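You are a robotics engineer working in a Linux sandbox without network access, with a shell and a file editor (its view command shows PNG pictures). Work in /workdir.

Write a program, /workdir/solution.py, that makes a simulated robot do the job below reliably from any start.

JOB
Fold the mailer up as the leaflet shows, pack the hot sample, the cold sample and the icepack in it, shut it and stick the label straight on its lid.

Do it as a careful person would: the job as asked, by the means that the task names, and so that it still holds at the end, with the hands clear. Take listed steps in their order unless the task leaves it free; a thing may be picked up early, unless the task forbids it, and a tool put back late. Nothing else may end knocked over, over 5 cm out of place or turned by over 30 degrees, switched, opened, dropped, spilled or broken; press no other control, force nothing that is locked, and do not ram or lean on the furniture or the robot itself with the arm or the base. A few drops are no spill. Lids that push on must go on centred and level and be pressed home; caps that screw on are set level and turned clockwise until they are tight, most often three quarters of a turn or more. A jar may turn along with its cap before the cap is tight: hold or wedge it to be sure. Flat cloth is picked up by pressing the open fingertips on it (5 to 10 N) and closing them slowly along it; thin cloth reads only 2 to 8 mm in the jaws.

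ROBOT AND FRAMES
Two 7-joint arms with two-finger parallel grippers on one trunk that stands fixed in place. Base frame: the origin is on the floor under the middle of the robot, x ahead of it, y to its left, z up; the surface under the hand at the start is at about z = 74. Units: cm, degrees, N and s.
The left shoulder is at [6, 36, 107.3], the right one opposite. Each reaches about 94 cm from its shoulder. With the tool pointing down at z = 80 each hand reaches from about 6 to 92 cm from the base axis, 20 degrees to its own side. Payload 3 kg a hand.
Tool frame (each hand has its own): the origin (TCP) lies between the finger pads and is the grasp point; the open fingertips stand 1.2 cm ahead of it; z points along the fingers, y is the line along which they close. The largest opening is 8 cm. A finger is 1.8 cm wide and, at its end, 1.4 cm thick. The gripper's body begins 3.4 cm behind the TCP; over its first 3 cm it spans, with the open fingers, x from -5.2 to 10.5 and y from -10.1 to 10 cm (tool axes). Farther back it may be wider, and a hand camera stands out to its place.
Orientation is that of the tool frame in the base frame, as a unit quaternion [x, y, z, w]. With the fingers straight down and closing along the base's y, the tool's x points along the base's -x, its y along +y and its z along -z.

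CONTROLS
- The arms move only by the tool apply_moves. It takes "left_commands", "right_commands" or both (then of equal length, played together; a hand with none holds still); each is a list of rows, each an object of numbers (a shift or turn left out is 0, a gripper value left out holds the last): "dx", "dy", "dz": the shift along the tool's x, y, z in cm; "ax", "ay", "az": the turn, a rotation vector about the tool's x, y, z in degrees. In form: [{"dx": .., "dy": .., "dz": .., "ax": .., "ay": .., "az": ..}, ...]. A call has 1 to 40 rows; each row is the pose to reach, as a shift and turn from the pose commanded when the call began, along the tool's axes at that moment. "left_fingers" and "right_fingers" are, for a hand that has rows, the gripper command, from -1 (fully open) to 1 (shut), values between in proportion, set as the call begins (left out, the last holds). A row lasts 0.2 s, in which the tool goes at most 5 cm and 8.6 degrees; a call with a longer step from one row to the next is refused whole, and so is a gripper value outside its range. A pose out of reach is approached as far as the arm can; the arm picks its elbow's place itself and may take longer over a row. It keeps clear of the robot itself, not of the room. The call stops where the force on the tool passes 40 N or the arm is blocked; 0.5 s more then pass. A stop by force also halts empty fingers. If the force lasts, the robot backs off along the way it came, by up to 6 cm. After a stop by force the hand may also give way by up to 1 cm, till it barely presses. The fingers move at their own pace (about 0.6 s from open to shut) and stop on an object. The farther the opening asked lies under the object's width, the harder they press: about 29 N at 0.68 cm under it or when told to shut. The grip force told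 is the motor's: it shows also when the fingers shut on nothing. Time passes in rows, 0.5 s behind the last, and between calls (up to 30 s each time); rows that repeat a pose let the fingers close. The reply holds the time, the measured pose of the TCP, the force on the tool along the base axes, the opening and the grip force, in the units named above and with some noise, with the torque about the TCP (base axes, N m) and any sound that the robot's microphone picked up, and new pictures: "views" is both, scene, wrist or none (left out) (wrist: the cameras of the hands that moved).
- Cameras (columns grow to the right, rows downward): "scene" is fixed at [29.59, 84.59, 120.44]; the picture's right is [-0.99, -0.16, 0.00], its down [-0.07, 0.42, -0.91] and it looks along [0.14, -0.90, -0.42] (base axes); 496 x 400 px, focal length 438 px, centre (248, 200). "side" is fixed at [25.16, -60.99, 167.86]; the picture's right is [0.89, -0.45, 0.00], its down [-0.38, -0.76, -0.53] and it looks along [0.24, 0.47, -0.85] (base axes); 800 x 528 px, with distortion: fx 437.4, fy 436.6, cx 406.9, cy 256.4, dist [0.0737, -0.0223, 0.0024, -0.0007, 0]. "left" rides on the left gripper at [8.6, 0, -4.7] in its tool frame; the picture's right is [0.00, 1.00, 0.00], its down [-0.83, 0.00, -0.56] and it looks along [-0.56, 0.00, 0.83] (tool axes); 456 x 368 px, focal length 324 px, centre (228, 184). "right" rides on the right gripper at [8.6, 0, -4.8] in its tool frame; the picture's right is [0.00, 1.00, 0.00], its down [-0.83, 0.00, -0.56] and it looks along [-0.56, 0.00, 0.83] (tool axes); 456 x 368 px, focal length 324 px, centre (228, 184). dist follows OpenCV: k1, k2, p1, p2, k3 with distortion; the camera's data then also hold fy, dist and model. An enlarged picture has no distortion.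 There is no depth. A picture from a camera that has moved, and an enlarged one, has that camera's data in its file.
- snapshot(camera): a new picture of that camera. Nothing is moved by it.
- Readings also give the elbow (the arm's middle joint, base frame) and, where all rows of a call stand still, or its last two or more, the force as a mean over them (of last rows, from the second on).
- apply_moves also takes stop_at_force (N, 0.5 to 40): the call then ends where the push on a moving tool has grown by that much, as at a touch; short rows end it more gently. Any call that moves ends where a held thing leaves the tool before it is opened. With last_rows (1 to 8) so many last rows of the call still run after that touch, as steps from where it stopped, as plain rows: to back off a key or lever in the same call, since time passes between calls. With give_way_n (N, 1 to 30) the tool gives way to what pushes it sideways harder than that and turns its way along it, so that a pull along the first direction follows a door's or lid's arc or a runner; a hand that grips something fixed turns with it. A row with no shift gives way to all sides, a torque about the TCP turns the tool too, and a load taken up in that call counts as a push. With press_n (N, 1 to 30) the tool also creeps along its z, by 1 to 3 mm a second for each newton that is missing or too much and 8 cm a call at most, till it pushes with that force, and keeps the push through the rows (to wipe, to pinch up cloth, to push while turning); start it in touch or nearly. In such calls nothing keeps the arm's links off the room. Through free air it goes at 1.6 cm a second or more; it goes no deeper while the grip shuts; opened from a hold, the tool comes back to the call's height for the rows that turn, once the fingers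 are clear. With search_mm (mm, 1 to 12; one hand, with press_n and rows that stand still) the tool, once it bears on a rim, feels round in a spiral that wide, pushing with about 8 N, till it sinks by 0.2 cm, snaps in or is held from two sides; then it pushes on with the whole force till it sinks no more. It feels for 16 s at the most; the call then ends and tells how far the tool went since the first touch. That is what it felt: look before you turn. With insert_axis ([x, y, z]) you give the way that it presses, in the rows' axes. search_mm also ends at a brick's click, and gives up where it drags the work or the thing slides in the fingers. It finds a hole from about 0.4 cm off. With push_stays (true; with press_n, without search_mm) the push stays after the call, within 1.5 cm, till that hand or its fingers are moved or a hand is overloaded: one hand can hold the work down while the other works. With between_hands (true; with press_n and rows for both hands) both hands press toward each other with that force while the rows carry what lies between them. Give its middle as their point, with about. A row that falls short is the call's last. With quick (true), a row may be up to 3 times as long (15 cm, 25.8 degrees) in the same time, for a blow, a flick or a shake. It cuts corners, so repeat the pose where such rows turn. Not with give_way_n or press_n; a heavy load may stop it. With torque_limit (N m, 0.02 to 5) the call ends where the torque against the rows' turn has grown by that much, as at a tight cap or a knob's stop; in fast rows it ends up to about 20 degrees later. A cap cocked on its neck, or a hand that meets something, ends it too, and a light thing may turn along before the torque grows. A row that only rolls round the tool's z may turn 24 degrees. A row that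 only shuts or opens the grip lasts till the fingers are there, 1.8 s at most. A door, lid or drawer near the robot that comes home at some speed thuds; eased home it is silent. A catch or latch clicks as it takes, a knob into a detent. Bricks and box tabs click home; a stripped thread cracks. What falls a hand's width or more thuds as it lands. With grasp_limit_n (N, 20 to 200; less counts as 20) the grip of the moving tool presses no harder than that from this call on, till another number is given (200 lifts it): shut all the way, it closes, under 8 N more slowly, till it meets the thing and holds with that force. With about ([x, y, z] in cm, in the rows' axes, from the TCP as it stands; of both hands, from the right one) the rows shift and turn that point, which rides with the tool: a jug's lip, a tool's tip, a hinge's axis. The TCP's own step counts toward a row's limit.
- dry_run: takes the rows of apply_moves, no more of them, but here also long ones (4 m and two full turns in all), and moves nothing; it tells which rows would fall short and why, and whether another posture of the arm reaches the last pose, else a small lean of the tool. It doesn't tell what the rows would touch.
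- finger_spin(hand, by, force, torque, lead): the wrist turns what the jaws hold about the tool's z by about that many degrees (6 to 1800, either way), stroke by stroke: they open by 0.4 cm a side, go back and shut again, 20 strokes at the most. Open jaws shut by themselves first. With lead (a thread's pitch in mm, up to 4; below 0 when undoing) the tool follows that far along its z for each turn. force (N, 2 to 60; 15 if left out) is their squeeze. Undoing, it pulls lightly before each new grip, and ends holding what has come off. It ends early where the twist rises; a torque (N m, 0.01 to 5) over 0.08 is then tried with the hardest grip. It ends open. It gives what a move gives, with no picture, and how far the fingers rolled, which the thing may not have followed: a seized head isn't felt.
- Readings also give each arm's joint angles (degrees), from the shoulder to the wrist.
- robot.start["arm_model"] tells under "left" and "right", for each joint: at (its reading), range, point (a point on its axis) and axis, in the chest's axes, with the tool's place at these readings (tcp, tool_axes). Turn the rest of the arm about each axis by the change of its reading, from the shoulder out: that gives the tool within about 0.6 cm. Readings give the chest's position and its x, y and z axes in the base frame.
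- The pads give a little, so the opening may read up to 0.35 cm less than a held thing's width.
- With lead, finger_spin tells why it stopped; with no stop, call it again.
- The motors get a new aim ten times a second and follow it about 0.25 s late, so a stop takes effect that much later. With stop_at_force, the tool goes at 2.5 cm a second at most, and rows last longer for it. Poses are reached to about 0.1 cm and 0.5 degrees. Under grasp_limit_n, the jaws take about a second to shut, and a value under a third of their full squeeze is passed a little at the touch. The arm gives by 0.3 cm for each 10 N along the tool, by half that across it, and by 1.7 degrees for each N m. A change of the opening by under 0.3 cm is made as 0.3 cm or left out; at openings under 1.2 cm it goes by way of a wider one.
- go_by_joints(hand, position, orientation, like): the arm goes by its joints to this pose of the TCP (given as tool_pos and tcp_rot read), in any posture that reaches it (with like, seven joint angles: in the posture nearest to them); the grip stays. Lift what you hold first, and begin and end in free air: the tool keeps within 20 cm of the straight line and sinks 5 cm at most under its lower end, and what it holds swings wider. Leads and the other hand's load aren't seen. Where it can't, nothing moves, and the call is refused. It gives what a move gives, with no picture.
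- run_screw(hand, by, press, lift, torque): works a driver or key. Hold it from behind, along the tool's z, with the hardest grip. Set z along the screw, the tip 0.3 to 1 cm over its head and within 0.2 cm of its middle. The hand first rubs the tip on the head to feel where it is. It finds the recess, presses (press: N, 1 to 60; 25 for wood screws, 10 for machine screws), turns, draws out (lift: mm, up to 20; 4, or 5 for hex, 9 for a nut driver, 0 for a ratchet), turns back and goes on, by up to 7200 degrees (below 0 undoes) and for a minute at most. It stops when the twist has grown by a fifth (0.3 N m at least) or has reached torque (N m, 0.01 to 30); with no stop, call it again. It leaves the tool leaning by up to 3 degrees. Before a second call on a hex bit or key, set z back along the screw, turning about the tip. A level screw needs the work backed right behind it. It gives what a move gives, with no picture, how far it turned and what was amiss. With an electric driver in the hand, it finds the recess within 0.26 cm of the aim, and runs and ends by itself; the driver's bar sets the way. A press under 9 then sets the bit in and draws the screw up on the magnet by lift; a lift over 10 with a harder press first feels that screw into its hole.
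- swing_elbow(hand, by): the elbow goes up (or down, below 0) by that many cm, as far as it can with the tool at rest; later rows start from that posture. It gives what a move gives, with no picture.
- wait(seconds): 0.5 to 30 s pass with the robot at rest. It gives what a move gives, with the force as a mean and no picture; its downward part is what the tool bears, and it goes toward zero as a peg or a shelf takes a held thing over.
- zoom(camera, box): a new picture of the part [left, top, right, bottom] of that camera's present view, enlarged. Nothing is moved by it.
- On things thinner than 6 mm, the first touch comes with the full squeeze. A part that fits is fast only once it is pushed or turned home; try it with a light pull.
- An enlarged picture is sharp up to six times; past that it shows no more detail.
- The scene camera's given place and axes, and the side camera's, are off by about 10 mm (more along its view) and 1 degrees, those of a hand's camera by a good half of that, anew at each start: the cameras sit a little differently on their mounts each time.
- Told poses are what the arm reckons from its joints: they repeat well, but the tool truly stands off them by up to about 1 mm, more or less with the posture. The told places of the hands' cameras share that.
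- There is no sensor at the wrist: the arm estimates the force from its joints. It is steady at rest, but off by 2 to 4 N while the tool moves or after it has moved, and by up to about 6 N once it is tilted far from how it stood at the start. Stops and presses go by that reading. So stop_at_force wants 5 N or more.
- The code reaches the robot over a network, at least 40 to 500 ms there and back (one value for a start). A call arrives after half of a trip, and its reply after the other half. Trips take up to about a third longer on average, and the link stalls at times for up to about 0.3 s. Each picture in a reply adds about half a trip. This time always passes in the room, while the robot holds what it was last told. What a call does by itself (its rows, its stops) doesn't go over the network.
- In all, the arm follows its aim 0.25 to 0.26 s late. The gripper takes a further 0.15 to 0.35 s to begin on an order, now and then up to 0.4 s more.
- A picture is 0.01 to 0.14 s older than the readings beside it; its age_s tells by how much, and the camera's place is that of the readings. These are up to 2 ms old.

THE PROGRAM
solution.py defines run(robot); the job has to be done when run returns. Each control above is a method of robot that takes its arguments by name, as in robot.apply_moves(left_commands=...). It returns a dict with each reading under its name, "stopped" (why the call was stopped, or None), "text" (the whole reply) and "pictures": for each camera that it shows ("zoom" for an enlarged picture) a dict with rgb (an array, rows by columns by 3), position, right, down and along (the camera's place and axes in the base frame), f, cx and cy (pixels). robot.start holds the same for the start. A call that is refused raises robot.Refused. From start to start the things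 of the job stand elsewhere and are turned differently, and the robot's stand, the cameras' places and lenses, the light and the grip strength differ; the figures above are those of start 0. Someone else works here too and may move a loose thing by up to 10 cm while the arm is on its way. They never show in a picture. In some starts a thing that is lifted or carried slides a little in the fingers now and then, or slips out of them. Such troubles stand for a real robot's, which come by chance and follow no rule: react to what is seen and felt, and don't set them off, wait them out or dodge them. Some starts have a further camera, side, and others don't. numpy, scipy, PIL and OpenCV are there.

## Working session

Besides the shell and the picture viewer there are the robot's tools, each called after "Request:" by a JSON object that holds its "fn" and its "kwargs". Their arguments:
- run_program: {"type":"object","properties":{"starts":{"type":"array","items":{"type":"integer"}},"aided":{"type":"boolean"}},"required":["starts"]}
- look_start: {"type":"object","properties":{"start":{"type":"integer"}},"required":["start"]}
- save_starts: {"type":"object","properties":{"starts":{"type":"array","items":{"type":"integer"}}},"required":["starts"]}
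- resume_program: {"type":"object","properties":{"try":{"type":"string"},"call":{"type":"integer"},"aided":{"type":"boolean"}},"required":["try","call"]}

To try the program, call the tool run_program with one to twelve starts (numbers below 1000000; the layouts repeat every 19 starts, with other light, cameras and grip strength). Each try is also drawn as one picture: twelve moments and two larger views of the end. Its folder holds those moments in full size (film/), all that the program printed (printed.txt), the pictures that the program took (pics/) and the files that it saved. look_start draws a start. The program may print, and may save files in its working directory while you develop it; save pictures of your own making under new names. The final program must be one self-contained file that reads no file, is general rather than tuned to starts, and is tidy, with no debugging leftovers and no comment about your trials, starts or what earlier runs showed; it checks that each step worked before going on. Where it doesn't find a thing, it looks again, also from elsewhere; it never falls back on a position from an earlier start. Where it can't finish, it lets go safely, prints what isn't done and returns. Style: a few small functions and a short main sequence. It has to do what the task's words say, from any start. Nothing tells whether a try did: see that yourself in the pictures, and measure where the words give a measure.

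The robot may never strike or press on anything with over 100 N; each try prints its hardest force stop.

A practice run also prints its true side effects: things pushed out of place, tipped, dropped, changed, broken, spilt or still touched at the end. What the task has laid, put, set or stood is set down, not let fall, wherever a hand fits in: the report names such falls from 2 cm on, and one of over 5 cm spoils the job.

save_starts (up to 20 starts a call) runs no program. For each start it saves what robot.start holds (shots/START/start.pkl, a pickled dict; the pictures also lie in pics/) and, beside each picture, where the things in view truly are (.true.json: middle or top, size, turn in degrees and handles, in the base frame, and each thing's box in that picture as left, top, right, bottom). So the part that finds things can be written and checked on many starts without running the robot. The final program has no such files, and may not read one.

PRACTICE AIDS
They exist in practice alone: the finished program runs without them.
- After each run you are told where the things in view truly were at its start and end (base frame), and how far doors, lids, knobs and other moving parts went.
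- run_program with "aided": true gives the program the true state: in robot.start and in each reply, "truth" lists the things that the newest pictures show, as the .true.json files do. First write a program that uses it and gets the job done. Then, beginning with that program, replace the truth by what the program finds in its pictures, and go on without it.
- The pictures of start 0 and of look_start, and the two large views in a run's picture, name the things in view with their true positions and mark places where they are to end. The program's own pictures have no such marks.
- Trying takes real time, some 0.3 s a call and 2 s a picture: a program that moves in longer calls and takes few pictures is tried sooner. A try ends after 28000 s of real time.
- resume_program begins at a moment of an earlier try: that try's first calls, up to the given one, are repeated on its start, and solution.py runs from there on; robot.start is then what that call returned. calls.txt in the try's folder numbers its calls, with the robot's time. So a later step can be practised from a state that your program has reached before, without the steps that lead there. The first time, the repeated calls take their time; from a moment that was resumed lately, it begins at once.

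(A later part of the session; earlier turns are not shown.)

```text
truly, at the start (base frame, cm): mailer middle [41.0, -11.1, 74.1], turned -100.0 degrees; hot sample middle [47.9, 28.8, 75.2], turned 68.0 degrees; mailer inside top [41.4, -11.2, 74.3], turned -100.0 degrees; cold sample middle [40.8, 31.2, 75.2], turned 71.0 degrees; icepack middle [33.7, 33.6, 75.2], turned 74.0 degrees; label middle [47.0, -46.6, 81.5], turned -74.0 degrees; mailer right lid wing middle [56.6, -25.8, 74.1], turned to 0.0 degrees (shut 90.0, open 0.0); mailer tuck flap middle [67.0, -16.0, 74.1], turned to -0.0 degrees (shut 90.0, open 0.0); mailer lid middle [58.7, -14.4, 74.1], turned to -0.0 degrees (shut 90.0, open 0.0); sample box leaflet middle [81.5, -5.0, 87.3], turned -94.0 degrees; mailer right back ear middle [47.5, -25.2, 74.1], turned to 0.0 degrees (shut 90.0, open 0.0); mailer back wall middle [49.9, -12.8, 74.1], turned to -0.0 degrees (shut 90.0, open 0.0); label feeder middle [50.2, -45.7, 77.7], turned -74.0 degrees; mailer left lid wing middle [60.8, -3.1, 74.1], turned to 0.0 degrees (shut 90.0, open 0.0); mailer right outer wall middle [38.5, -24.4, 74.1], turned to -0.0 degrees (shut 90.0, open 0.0); mailer right wall top middle [37.9, -27.8, 74.1], turned to 0.0 degrees (shut 90.0, open 0.0)
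truly, at the end (base frame, cm): mailer middle [45.8, 0.5, 74.1], turned -89.0 degrees; hot sample middle [46.4, -4.6, 75.1], turned -178.0 degrees; mailer inside top [46.2, 0.5, 74.3], turned -89.0 degrees; cold sample middle [46.1, 0.5, 75.1], turned -179.0 degrees; icepack middle [45.5, 5.6, 75.1], turned -177.0 degrees; label middle [45.8, -1.4, 80.4], turned -89.0 degrees; mailer right wall top middle [46.1, -9.5, 80.5], turned to 89.3 degrees (shut 90.0, open 0.0); mailer left wall top middle [45.6, 10.5, 80.4], turned to 90.8 degrees (shut 90.0, open 0.0); mailer right outer wall middle [46.1, -9.9, 77.3], turned to 89.6 degrees (shut 90.0, open 0.0); mailer left outer wall middle [45.6, 10.8, 77.3], turned to 89.6 degrees (shut 90.0, open 0.0); mailer left lid wing middle [45.7, 9.3, 77.9], turned to 100.6 degrees (shut 90.0, open 0.0); mailer right lid wing middle [46.1, -8.2, 77.9], turned to 103.1 degrees (shut 90.0, open 0.0); mailer right inner wall middle [46.1, -9.1, 77.4], turned to 90.0 degrees (shut 90.0, open 0.0); mailer left inner wall middle [45.6, 10.1, 77.3], turned to 88.6 degrees (shut 90.0, open 0.0); mailer left front ear middle [42.3, 10.4, 77.2], turned to 89.5 degrees (shut 90.0, open 0.0); mailer left back ear middle [48.9, 10.6, 77.1], turned to 89.5 degrees (shut 90.0, open 0.0)
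truly, parts that move: mailer right lid wing turns from 90 (shut) to 0 (open) degrees: 0 at the start, -0.8 to 172 on the way, 103.1 at the end; mailer tuck flap turns from 90 (shut) to 0 (open) degrees: -0 at the start, -0.3 to 118.7 on the way, 88.3 at the end; mailer lid turns from 90 (shut) to 0 (open) degrees: -0 at the start, -40 to 91.5 on the way, 91.3 at the end; mailer right back ear turns from 90 (shut) to 0 (open) degrees: 0 at the start, 0 to 157.5 on the way, 89.5 at the end; mailer back wall turns from 90 (shut) to 0 (open) degrees: -0 at the start, -0 to 138.2 on the way, 91 at the end; mailer left lid wing turns from 90 (shut) to 0 (open) degrees: 0 at the start, -0.9 to 172 on the way, 100.6 at the end; mailer right outer wall turns from 90 (shut) to 0 (open) degrees: -0 at the start, -0.9 to 90.4 on the way, 89.6 at the end; mailer right wall top turns from 90 (shut) to 0 (open) degrees: 0 at the start, 0 to 99.2 on the way, 89.3 at the end

start 98: the program ran to its end; ended at 474 s after 252 calls; force stops 1, the hardest at 40 N; side effects: none; picture: runs/137_start98/film.png
truly, at the start (base frame, cm): mailer middle [50.0, 1.9, 74.1], turned -124.0 degrees; hot sample middle [54.6, 34.7, 75.2], turned 76.0 degrees; mailer inside top [50.3, 1.7, 74.3], turned -124.0 degrees; cold sample middle [47.2, 36.1, 75.2], turned 79.0 degrees; icepack middle [39.9, 37.5, 75.2], turned 82.0 degrees; label middle [58.4, -32.2, 81.5], turned -110.0 degrees; sample tray middle [47.2, 36.1, 74.4], turned 79.0 degrees; mailer left front ear middle [49.5, 17.4, 74.1], turned to -0.0 degrees (shut 90.0, open 0.0); mailer right lid wing middle [58.6, -17.7, 74.1], turned to 0.0 degrees (shut 90.0, open 0.0); mailer lid middle [64.9, -8.0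, 74.1], turned to -0.0 degrees (shut 90.0, open 0.0); mailer tuck flap middle [72.0, -12.7, 74.1], turned to -0.0 degrees (shut 90.0, open 0.0); mailer right back ear middle [50.4, -13.5, 74.1], turned to 0.0 degrees (shut 90.0, open 0.0); label feeder middle [61.5, -33.3, 77.7], turned -110.0 degrees; mailer back wall middle [57.5, -3.1, 74.1], turned to -0.0 degrees (shut 90.0, open 0.0); mailer left inner wall middle [61.3, 18.9, 74.1], turned to 0.0 degrees (shut 90.0, open 0.0); mailer left wall top middle [59.4, 16.1, 74.1], turned to 0.0 degrees (shut 90.0, open 0.0)
truly, at the end (base frame, cm): mailer middle [45.8, 0.7, 74.1], turned -91.0 degrees; hot sample middle [46.2, -4.0, 75.1], turned 178.0 degrees; mailer inside top [46.2, 0.6, 74.3], turned -91.0 degrees; cold sample middle [46.3, 0.4, 75.1], turned 177.0 degrees; icepack middle [45.9, 6.0, 75.1], turned 179.0 degrees; label middle [45.6, -1.2, 80.4], turned -91.0 degrees; mailer left wall top middle [46.0, 10.7, 80.4], turned to 91.0 degrees (shut 90.0, open 0.0); mailer right wall top middle [45.7, -9.4, 80.4], turned to 90.4 degrees (shut 90.0, open 0.0); mailer left outer wall middle [46.0, 11.0, 77.3], turned to 89.6 degrees (shut 90.0, open 0.0); mailer left lid wing middle [46.0, 9.4, 77.9], turned to 100.1 degrees (shut 90.0, open 0.0); mailer left front ear middle [42.7, 10.7, 77.2], turned to 89.5 degrees (shut 90.0, open 0.0); mailer right outer wall middle [45.6, -9.7, 77.3], turned to 89.6 degrees (shut 90.0, open 0.0); mailer left inner wall middle [46.0, 10.3, 77.3], turned to 88.3 degrees (shut 90.0, open 0.0); mailer right lid wing middle [45.7, -8.0, 77.9], turned to 103.1 degrees (shut 90.0, open 0.0); mailer right front ear middle [42.3, -9.3, 77.2], turned to 89.5 degrees (shut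 90.0, open 0.0); mailer right inner wall middle [45.7, -9.0, 77.3], turned to 88.9 degrees (shut 90.0, open 0.0)
truly, parts that move: mailer left front ear turns from 90 (shut) to 0 (open) degrees: -0 at the start, -0 to 165.3 on the way, 89.5 at the end; mailer right lid wing turns from 90 (shut) to 0 (open) degrees: 0 at the start, -0.6 to 172 on the way, 103.1 at the end; mailer lid turns from 90 (shut) to 0 (open) degrees: -0 at the start, -39.6 to 91.5 on the way, 91.2 at the end; mailer tuck flap turns from 90 (shut) to 0 (open) degrees: -0 at the start, -0.1 to 118.7 on the way, 88.4 at the end; mailer right back ear turns from 90 (shut) to 0 (open) degrees: 0 at the start, 0 to 156.6 on the way, 89.5 at the end; mailer back wall turns from 90 (shut) to 0 (open) degrees: -0 at the start, -0 to 138.3 on the way, 91.1 at the end; mailer left inner wall turns from 90 (shut) to 0 (open) degrees: 0 at the start, 0 to 105.4 on the way, 88.3 at the end; mailer left wall top turns from 90 (shut) to 0 (open) degrees: 0 at the start, 0 to 99.6 on the way, 91 at the end

start 99: the program ran to its end; ended at 557 s after 257 calls; force stops 0; side effects: none; picture: runs/137_start99/film.png
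truly, at the start (base frame, cm): mailer middle [41.0, 8.3, 74.1], turned -61.0 degrees; hot sample middle [43.4, 41.9, 75.2], turned -109.0 degrees; mailer inside top [41.4, 8.5, 74.3], turned -61.0 degrees; cold sample middle [50.6, 39.8, 75.2], turned -106.0 degrees; icepack middle [57.8, 37.7, 75.2], turned -103.0 degrees; label middle [46.2, -32.1, 81.5], turned -100.0 degrees; mailer left back ear middle [42.8, 23.6, 74.1], turned to 0.0 degrees (shut 90.0, open 0.0); mailer right wall top middle [49.2, -6.6, 74.1], turned to 0.0 degrees (shut 90.0, open 0.0); mailer right outer wall middle [47.5, -3.6, 74.1], turned to -0.0 degrees (shut 90.0, open 0.0); mailer right inner wall middle [50.8, -9.6, 74.1], turned to 0.0 degrees (shut 90.0, open 0.0); sample tray middle [50.6, 39.8, 74.4], turned -106.0 degrees; mailer left lid wing middle [51.3, 27.1, 74.1], turned to 0.0 degrees (shut 90.0, open 0.0); mailer left inner wall middle [31.2, 26.2, 74.1], turned to 0.0 degrees (shut 90.0, open 0.0); mailer right front ear middle [39.3, -7.1, 74.1], turned to -0.0 degrees (shut 90.0, open 0.0); mailer left wall top middle [32.9, 23.2, 74.1], turned to 0.0 degrees (shut 90.0, open 0.0); mailer right back ear middle [54.9, 1.5, 74.1], turned to 0.0 degrees (shut 90.0, open 0.0)
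truly, at the end (base frame, cm): mailer middle [46.2, 0.5, 74.1], turned -91.0 degrees; hot sample middle [45.9, -4.8, 75.1], turned -1.0 degrees; mailer inside top [46.6, 0.5, 74.3], turned -91.0 degrees; cold sample middle [45.9, 0.4, 75.1], turned -1.0 degrees; icepack middle [45.6, 5.6, 75.1], turned 1.0 degrees; label middle [46.2, -1.5, 80.4], turned -91.0 degrees; mailer left wall top middle [46.3, 10.6, 80.5], turned to 89.7 degrees (shut 90.0, open 0.0); mailer right wall top middle [46.1, -9.5, 80.5], turned to 88.3 degrees (shut 90.0, open 0.0); label feeder middle [49.4, -32.7, 77.7], turned -100.0 degrees; mailer left outer wall middle [46.3, 10.9, 77.3], turned to 89.6 degrees (shut 90.0, open 0.0); mailer left lid wing middle [46.4, 9.3, 77.9], turned to 101.7 degrees (shut 90.0, open 0.0); mailer right outer wall middle [46.1, -9.8, 77.3], turned to 89.6 degrees (shut 90.0, open 0.0); mailer left front ear middle [43.0, 10.6, 77.2], turned to 89.5 degrees (shut 90.0, open 0.0); mailer left inner wall middle [46.3, 10.2, 77.4], turned to 89.6 degrees (shut 90.0, open 0.0); mailer right lid wing middle [46.1, -8.1, 77.9], turned to 103.1 degrees (shut 90.0, open 0.0); mailer right front ear middle [42.7, -9.4, 77.2], turned to 89.5 degrees (shut 90.0, open 0.0)
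truly, parts that move: mailer left back ear turns from 90 (shut) to 0 (open) degrees: 0 at the start, -0.2 to 159.2 on the way, 89.5 at the end; mailer right wall top turns from 90 (shut) to 0 (open) degrees: 0 at the start, 0 to 99.5 on the way, 88.3 at the end; mailer right outer wall turns from 90 (shut) to 0 (open) degrees: -0 at the start, -0.8 to 90.4 on the way, 89.6 at the end; mailer right inner wall turns from 90 (shut) to 0 (open) degrees: 0 at the start, 0 to 109.1 on the way, 91.1 at the end; mailer left lid wing turns from 90 (shut) to 0 (open) degrees: 0 at the start, -1.1 to 172 on the way, 101.7 at the end; mailer left inner wall turns from 90 (shut) to 0 (open) degrees: 0 at the start, 0 to 110.1 on the way, 89.6 at the end; mailer right front ear turns from 90 (shut) to 0 (open) degrees: -0 at the start, -0 to 158.2 on the way, 89.5 at the end; mailer left wall top turns from 90 (shut) to 0 (open) degrees: 0 at the start, 0 to 99.3 on the way, 89.7 at the end
```

```bash
cd /workdir; for s in 76 77 78 79 80 81 82 95 96 97 98 99; do echo "== $s: $(cat runs/137_start$s/printed.txt 2>/dev/null | head -3)"; done; ls runs/137_start82 runs/137_start82/film; for d in 137_start96 137_start98 129_start85 129_start90; do echo "=== $d"; grep -n -i -B1 -A1 "force\b.*stop\|stopped\|40 N" runs/$d/calls.txt | cut -c1-260 | head -24; done; head -5 runs/137_start96/calls.txt | cut -c1-250
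```

```text
== 76: 
== 77: 
== 78: 
== 79: 
== 80: 
== 81: 
== 82: 
== 95: 
== 96: 
== 97: 
== 98: 
== 99: 
runs/137_start82:
calls.txt
film
film.png
pics
printed.txt
solution.py

runs/137_start82/film:
00_0s.png
01_30s.png
02_59s.png
03_89s.png
04_114s.png
05_146s.png
06_194s.png
07_243s.png
08_303s.png
09_379s.png
10_469s.png
11_576s.png
=== 137_start96
=== 137_start98
=== 129_start85
=== 129_start90
1 2.0 s apply_moves
2 2.2 s snapshot
3 2.5 s snapshot
4 5.8 s apply_moves
5 6.0 s snapshot
```

View /workdir/runs/137_start82/film.png

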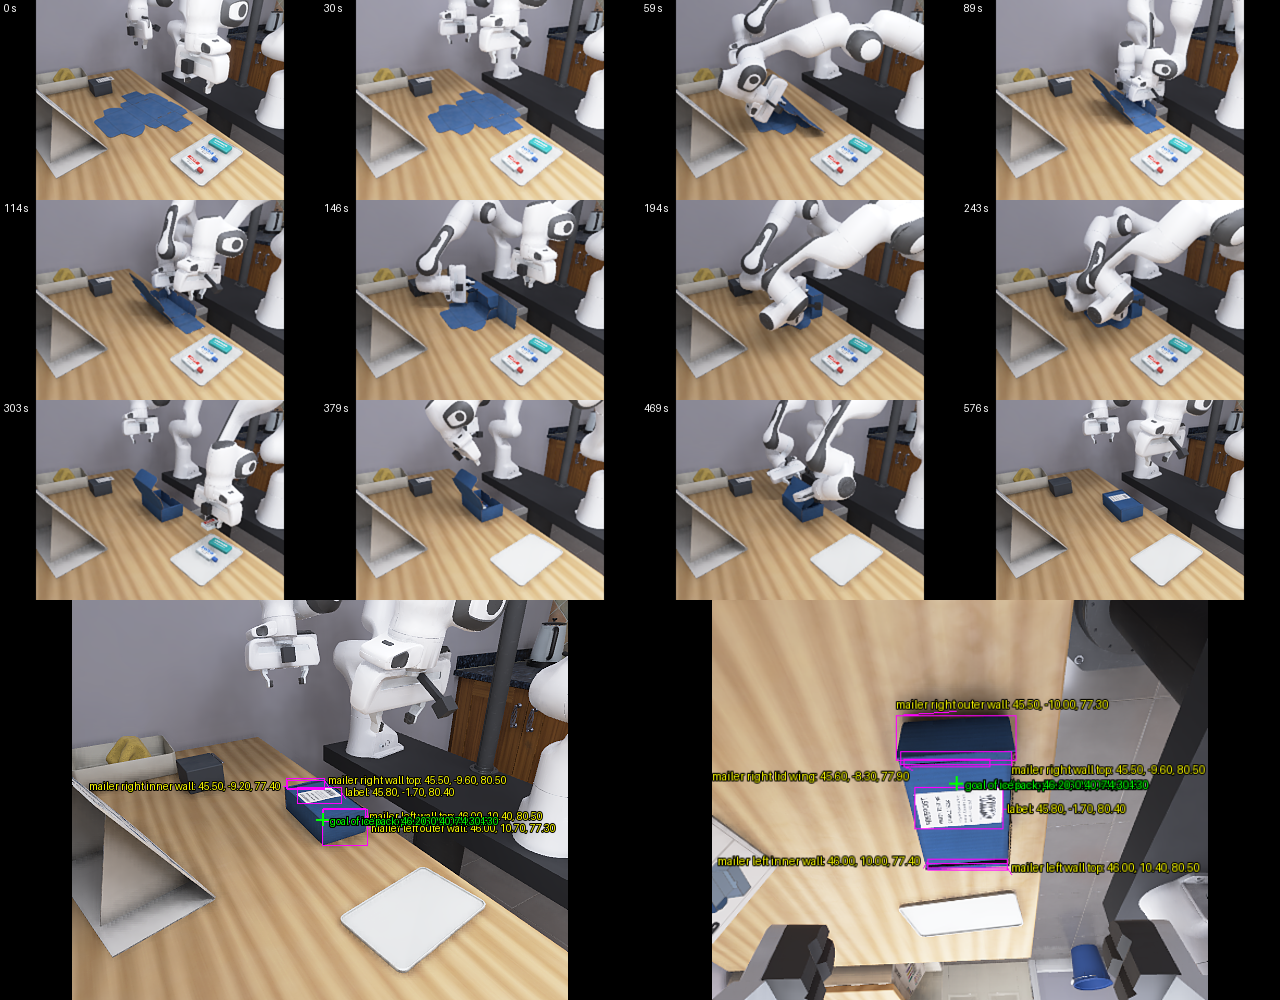

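```bash
cd /workdir; awk '$2>355 && $2<400' runs/137_start82/calls.txt | tr '\n' ';'; echo; ls runs/137_start82/pics | grep png | tr '\n' ' '; python3 - <<'E'
from PIL import Image, ImageDraw
S=[76,77,78,79,80,81,82,95,96,97,98,99]
m=Image.new('RGB',(4*330,3*266))
for i,s in enumerate(S):
    im=Image.open(f'/workdir/runs/137_start{s}/film.png').crop((712,600,1208,1000)).resize((330,266))
    ImageDraw.Draw(im).text((4,4),str(s),fill=(255,0,0))
    m.paste(im,(i%4*330,i//4*266))
m.save('/workdir/dev/ends_137.png')
E
```

```text
155 355.9 s apply_moves;156 356.3 s snapshot;157 358.4 s apply_moves;158 360.4 s apply_moves;159 362.0 s apply_moves;160 364.1 s apply_moves;161 367.4 s apply_moves;162 367.8 s snapshot;163 370.7 s apply_moves;164 372.3 s apply_moves;165 376.6 s apply_moves;166 379.5 s apply_moves;167 379.9 s snapshot;168 384.1 s go_by_joints;169 384.5 s snapshot;170 385.1 s snapshot;171 387.5 s apply_moves;172 388.8 s apply_moves;173 390.8 s apply_moves;174 392.7 s apply_moves;175 396.9 s go_by_joints;176 398.4 s apply_moves;
000_left.png 000_right.png 000_scene.png 000_side.png 002_left.png 003_right.png 006_left.png 007_right.png 011_left.png 012_right.png 020_left.png 021_right.png 023_left.png 024_right.png 154_left.png 156_left.png 163_right.png 168_left.png 172_left.png 174_left.png 180_right.png 186_left.png 189_left.png 191_left.png 198_right.png 204_left.png 206_left.png 207_right.png 253_left.png 254_left.png 256_right.png 258_right.png 267_right.png 272_left.png 294_left.png 295_right.png 296_left.png 297_right.png 298_left.png 
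```

View /workdir/dev/ends_137.png

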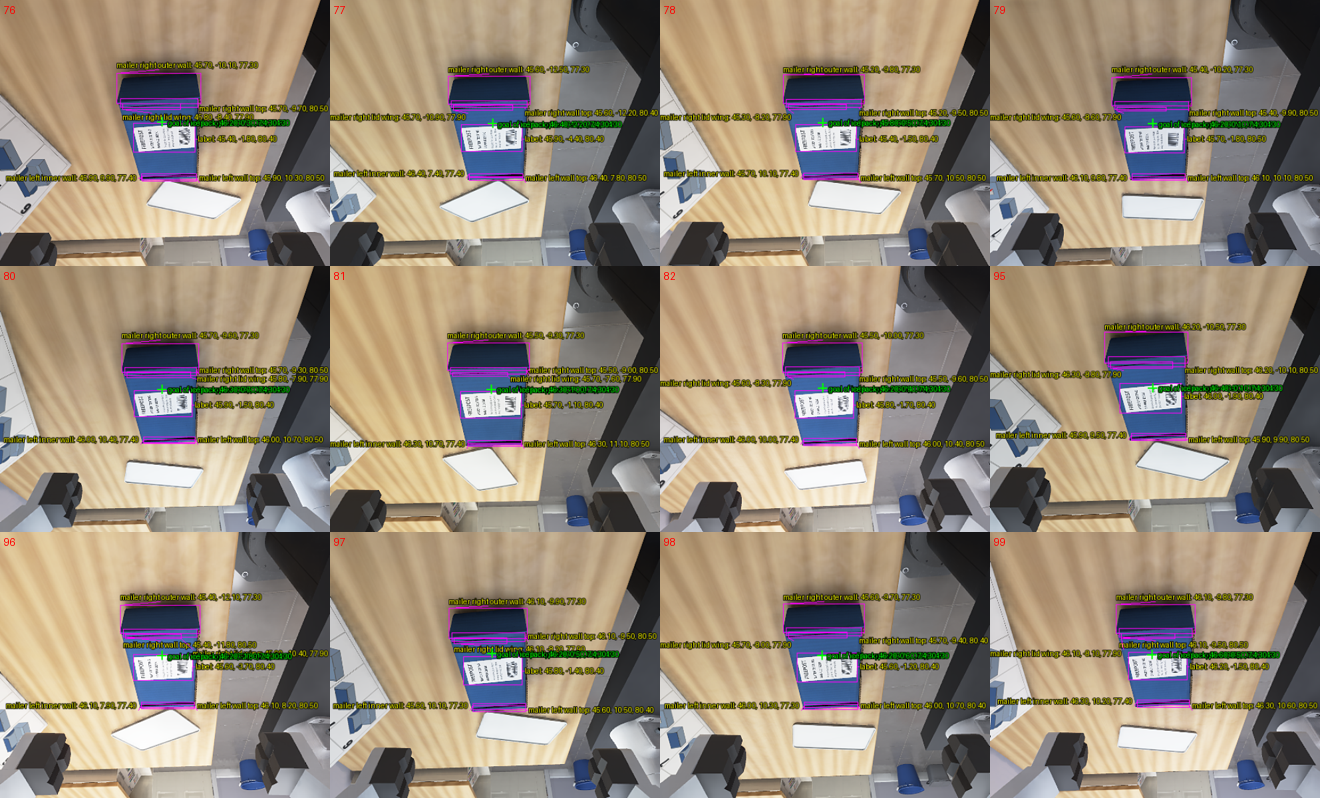

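```bash
cd /workdir; python3 - <<'E'
from PIL import Image, ImageDraw
N=['198_right','204_left','206_left','207_right']
m=Image.new('RGB',(2*456,2*368))
for i,n in enumerate(N):
    im=Image.open(f'/workdir/runs/137_start82/pics/{n}.png').convert('RGB').resize((456,368))
    ImageDraw.Draw(im).text((4,4),n,fill=(255,0,0))
    m.paste(im,(i%2*456,i//2*368))
m.save('/workdir/dev/inside_82.png')
E
cmp solution.py runs/137_start82/solution.py && echo identical; grep -n "open(\|import \|truth\|print(" solution.py; grep -n "#" solution.py | grep -v "^[0-9]*:# ---" | head -40; awk 'length>120' solution.py | wc -l
```

```text
identical
6:import re
7:from contextlib import suppress
9:import cv2
10:import numpy as np
11:from scipy.ndimage import distance_transform_edt, gaussian_filter, map_coordinates
12:from scipy.optimize import least_squares
13:from scipy.spatial.transform import Rotation
1289:            print(f"Could not {name}: {trouble}. Not done: {', '.join(name for name, _ in STEPS[done:])}.")
20:ATTEMPTS, TRIES = 6, 4  # How often a whole step is begun, and how often a stroke within it is made.
22:# The mailer: card thickness, height of the creases in it, half sizes of the floor, height of the walls.
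26:# The gripper: how far the tips stand ahead of the tool point, and a finger's half width and thickness.
30:# Joint angles with the elbow high: the camera turned to the robot, turned outwards, and reaching in from the side.
34:# With the right elbow out and the camera turned inwards, the wrist stays bent one way however the hand leans back.
669:EAR_FOLD = 84  # With the front wall leaning out, its ears swing clear of the slots in the floor.
1180:    # The wrist reaches this lean only with the camera on that side of the label's line on which the shoulder is.
0
```

View /workdir/dev/inside_82.png

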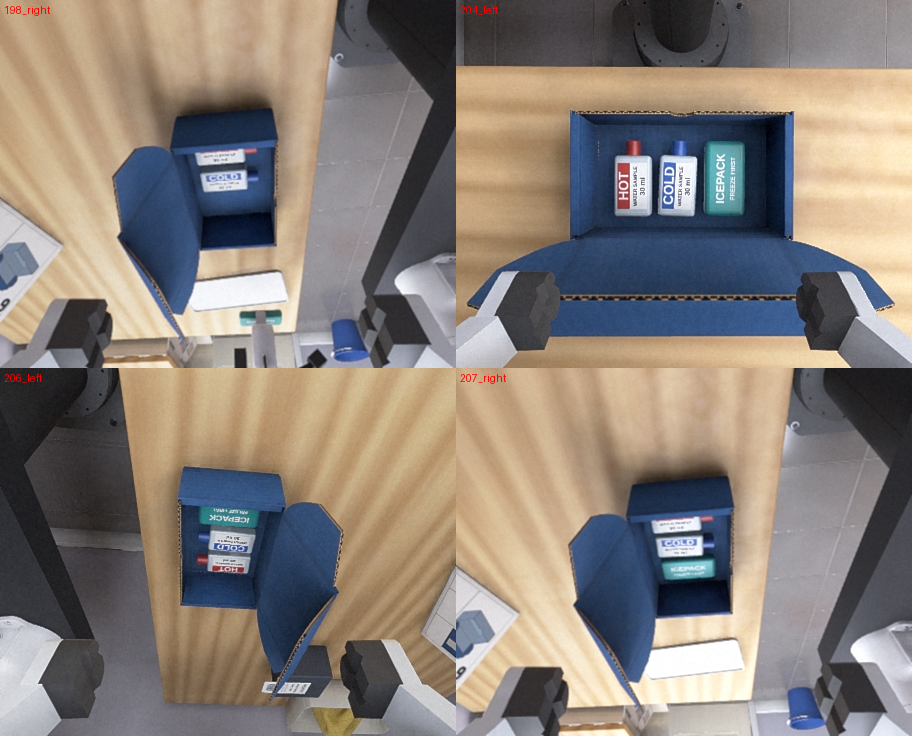

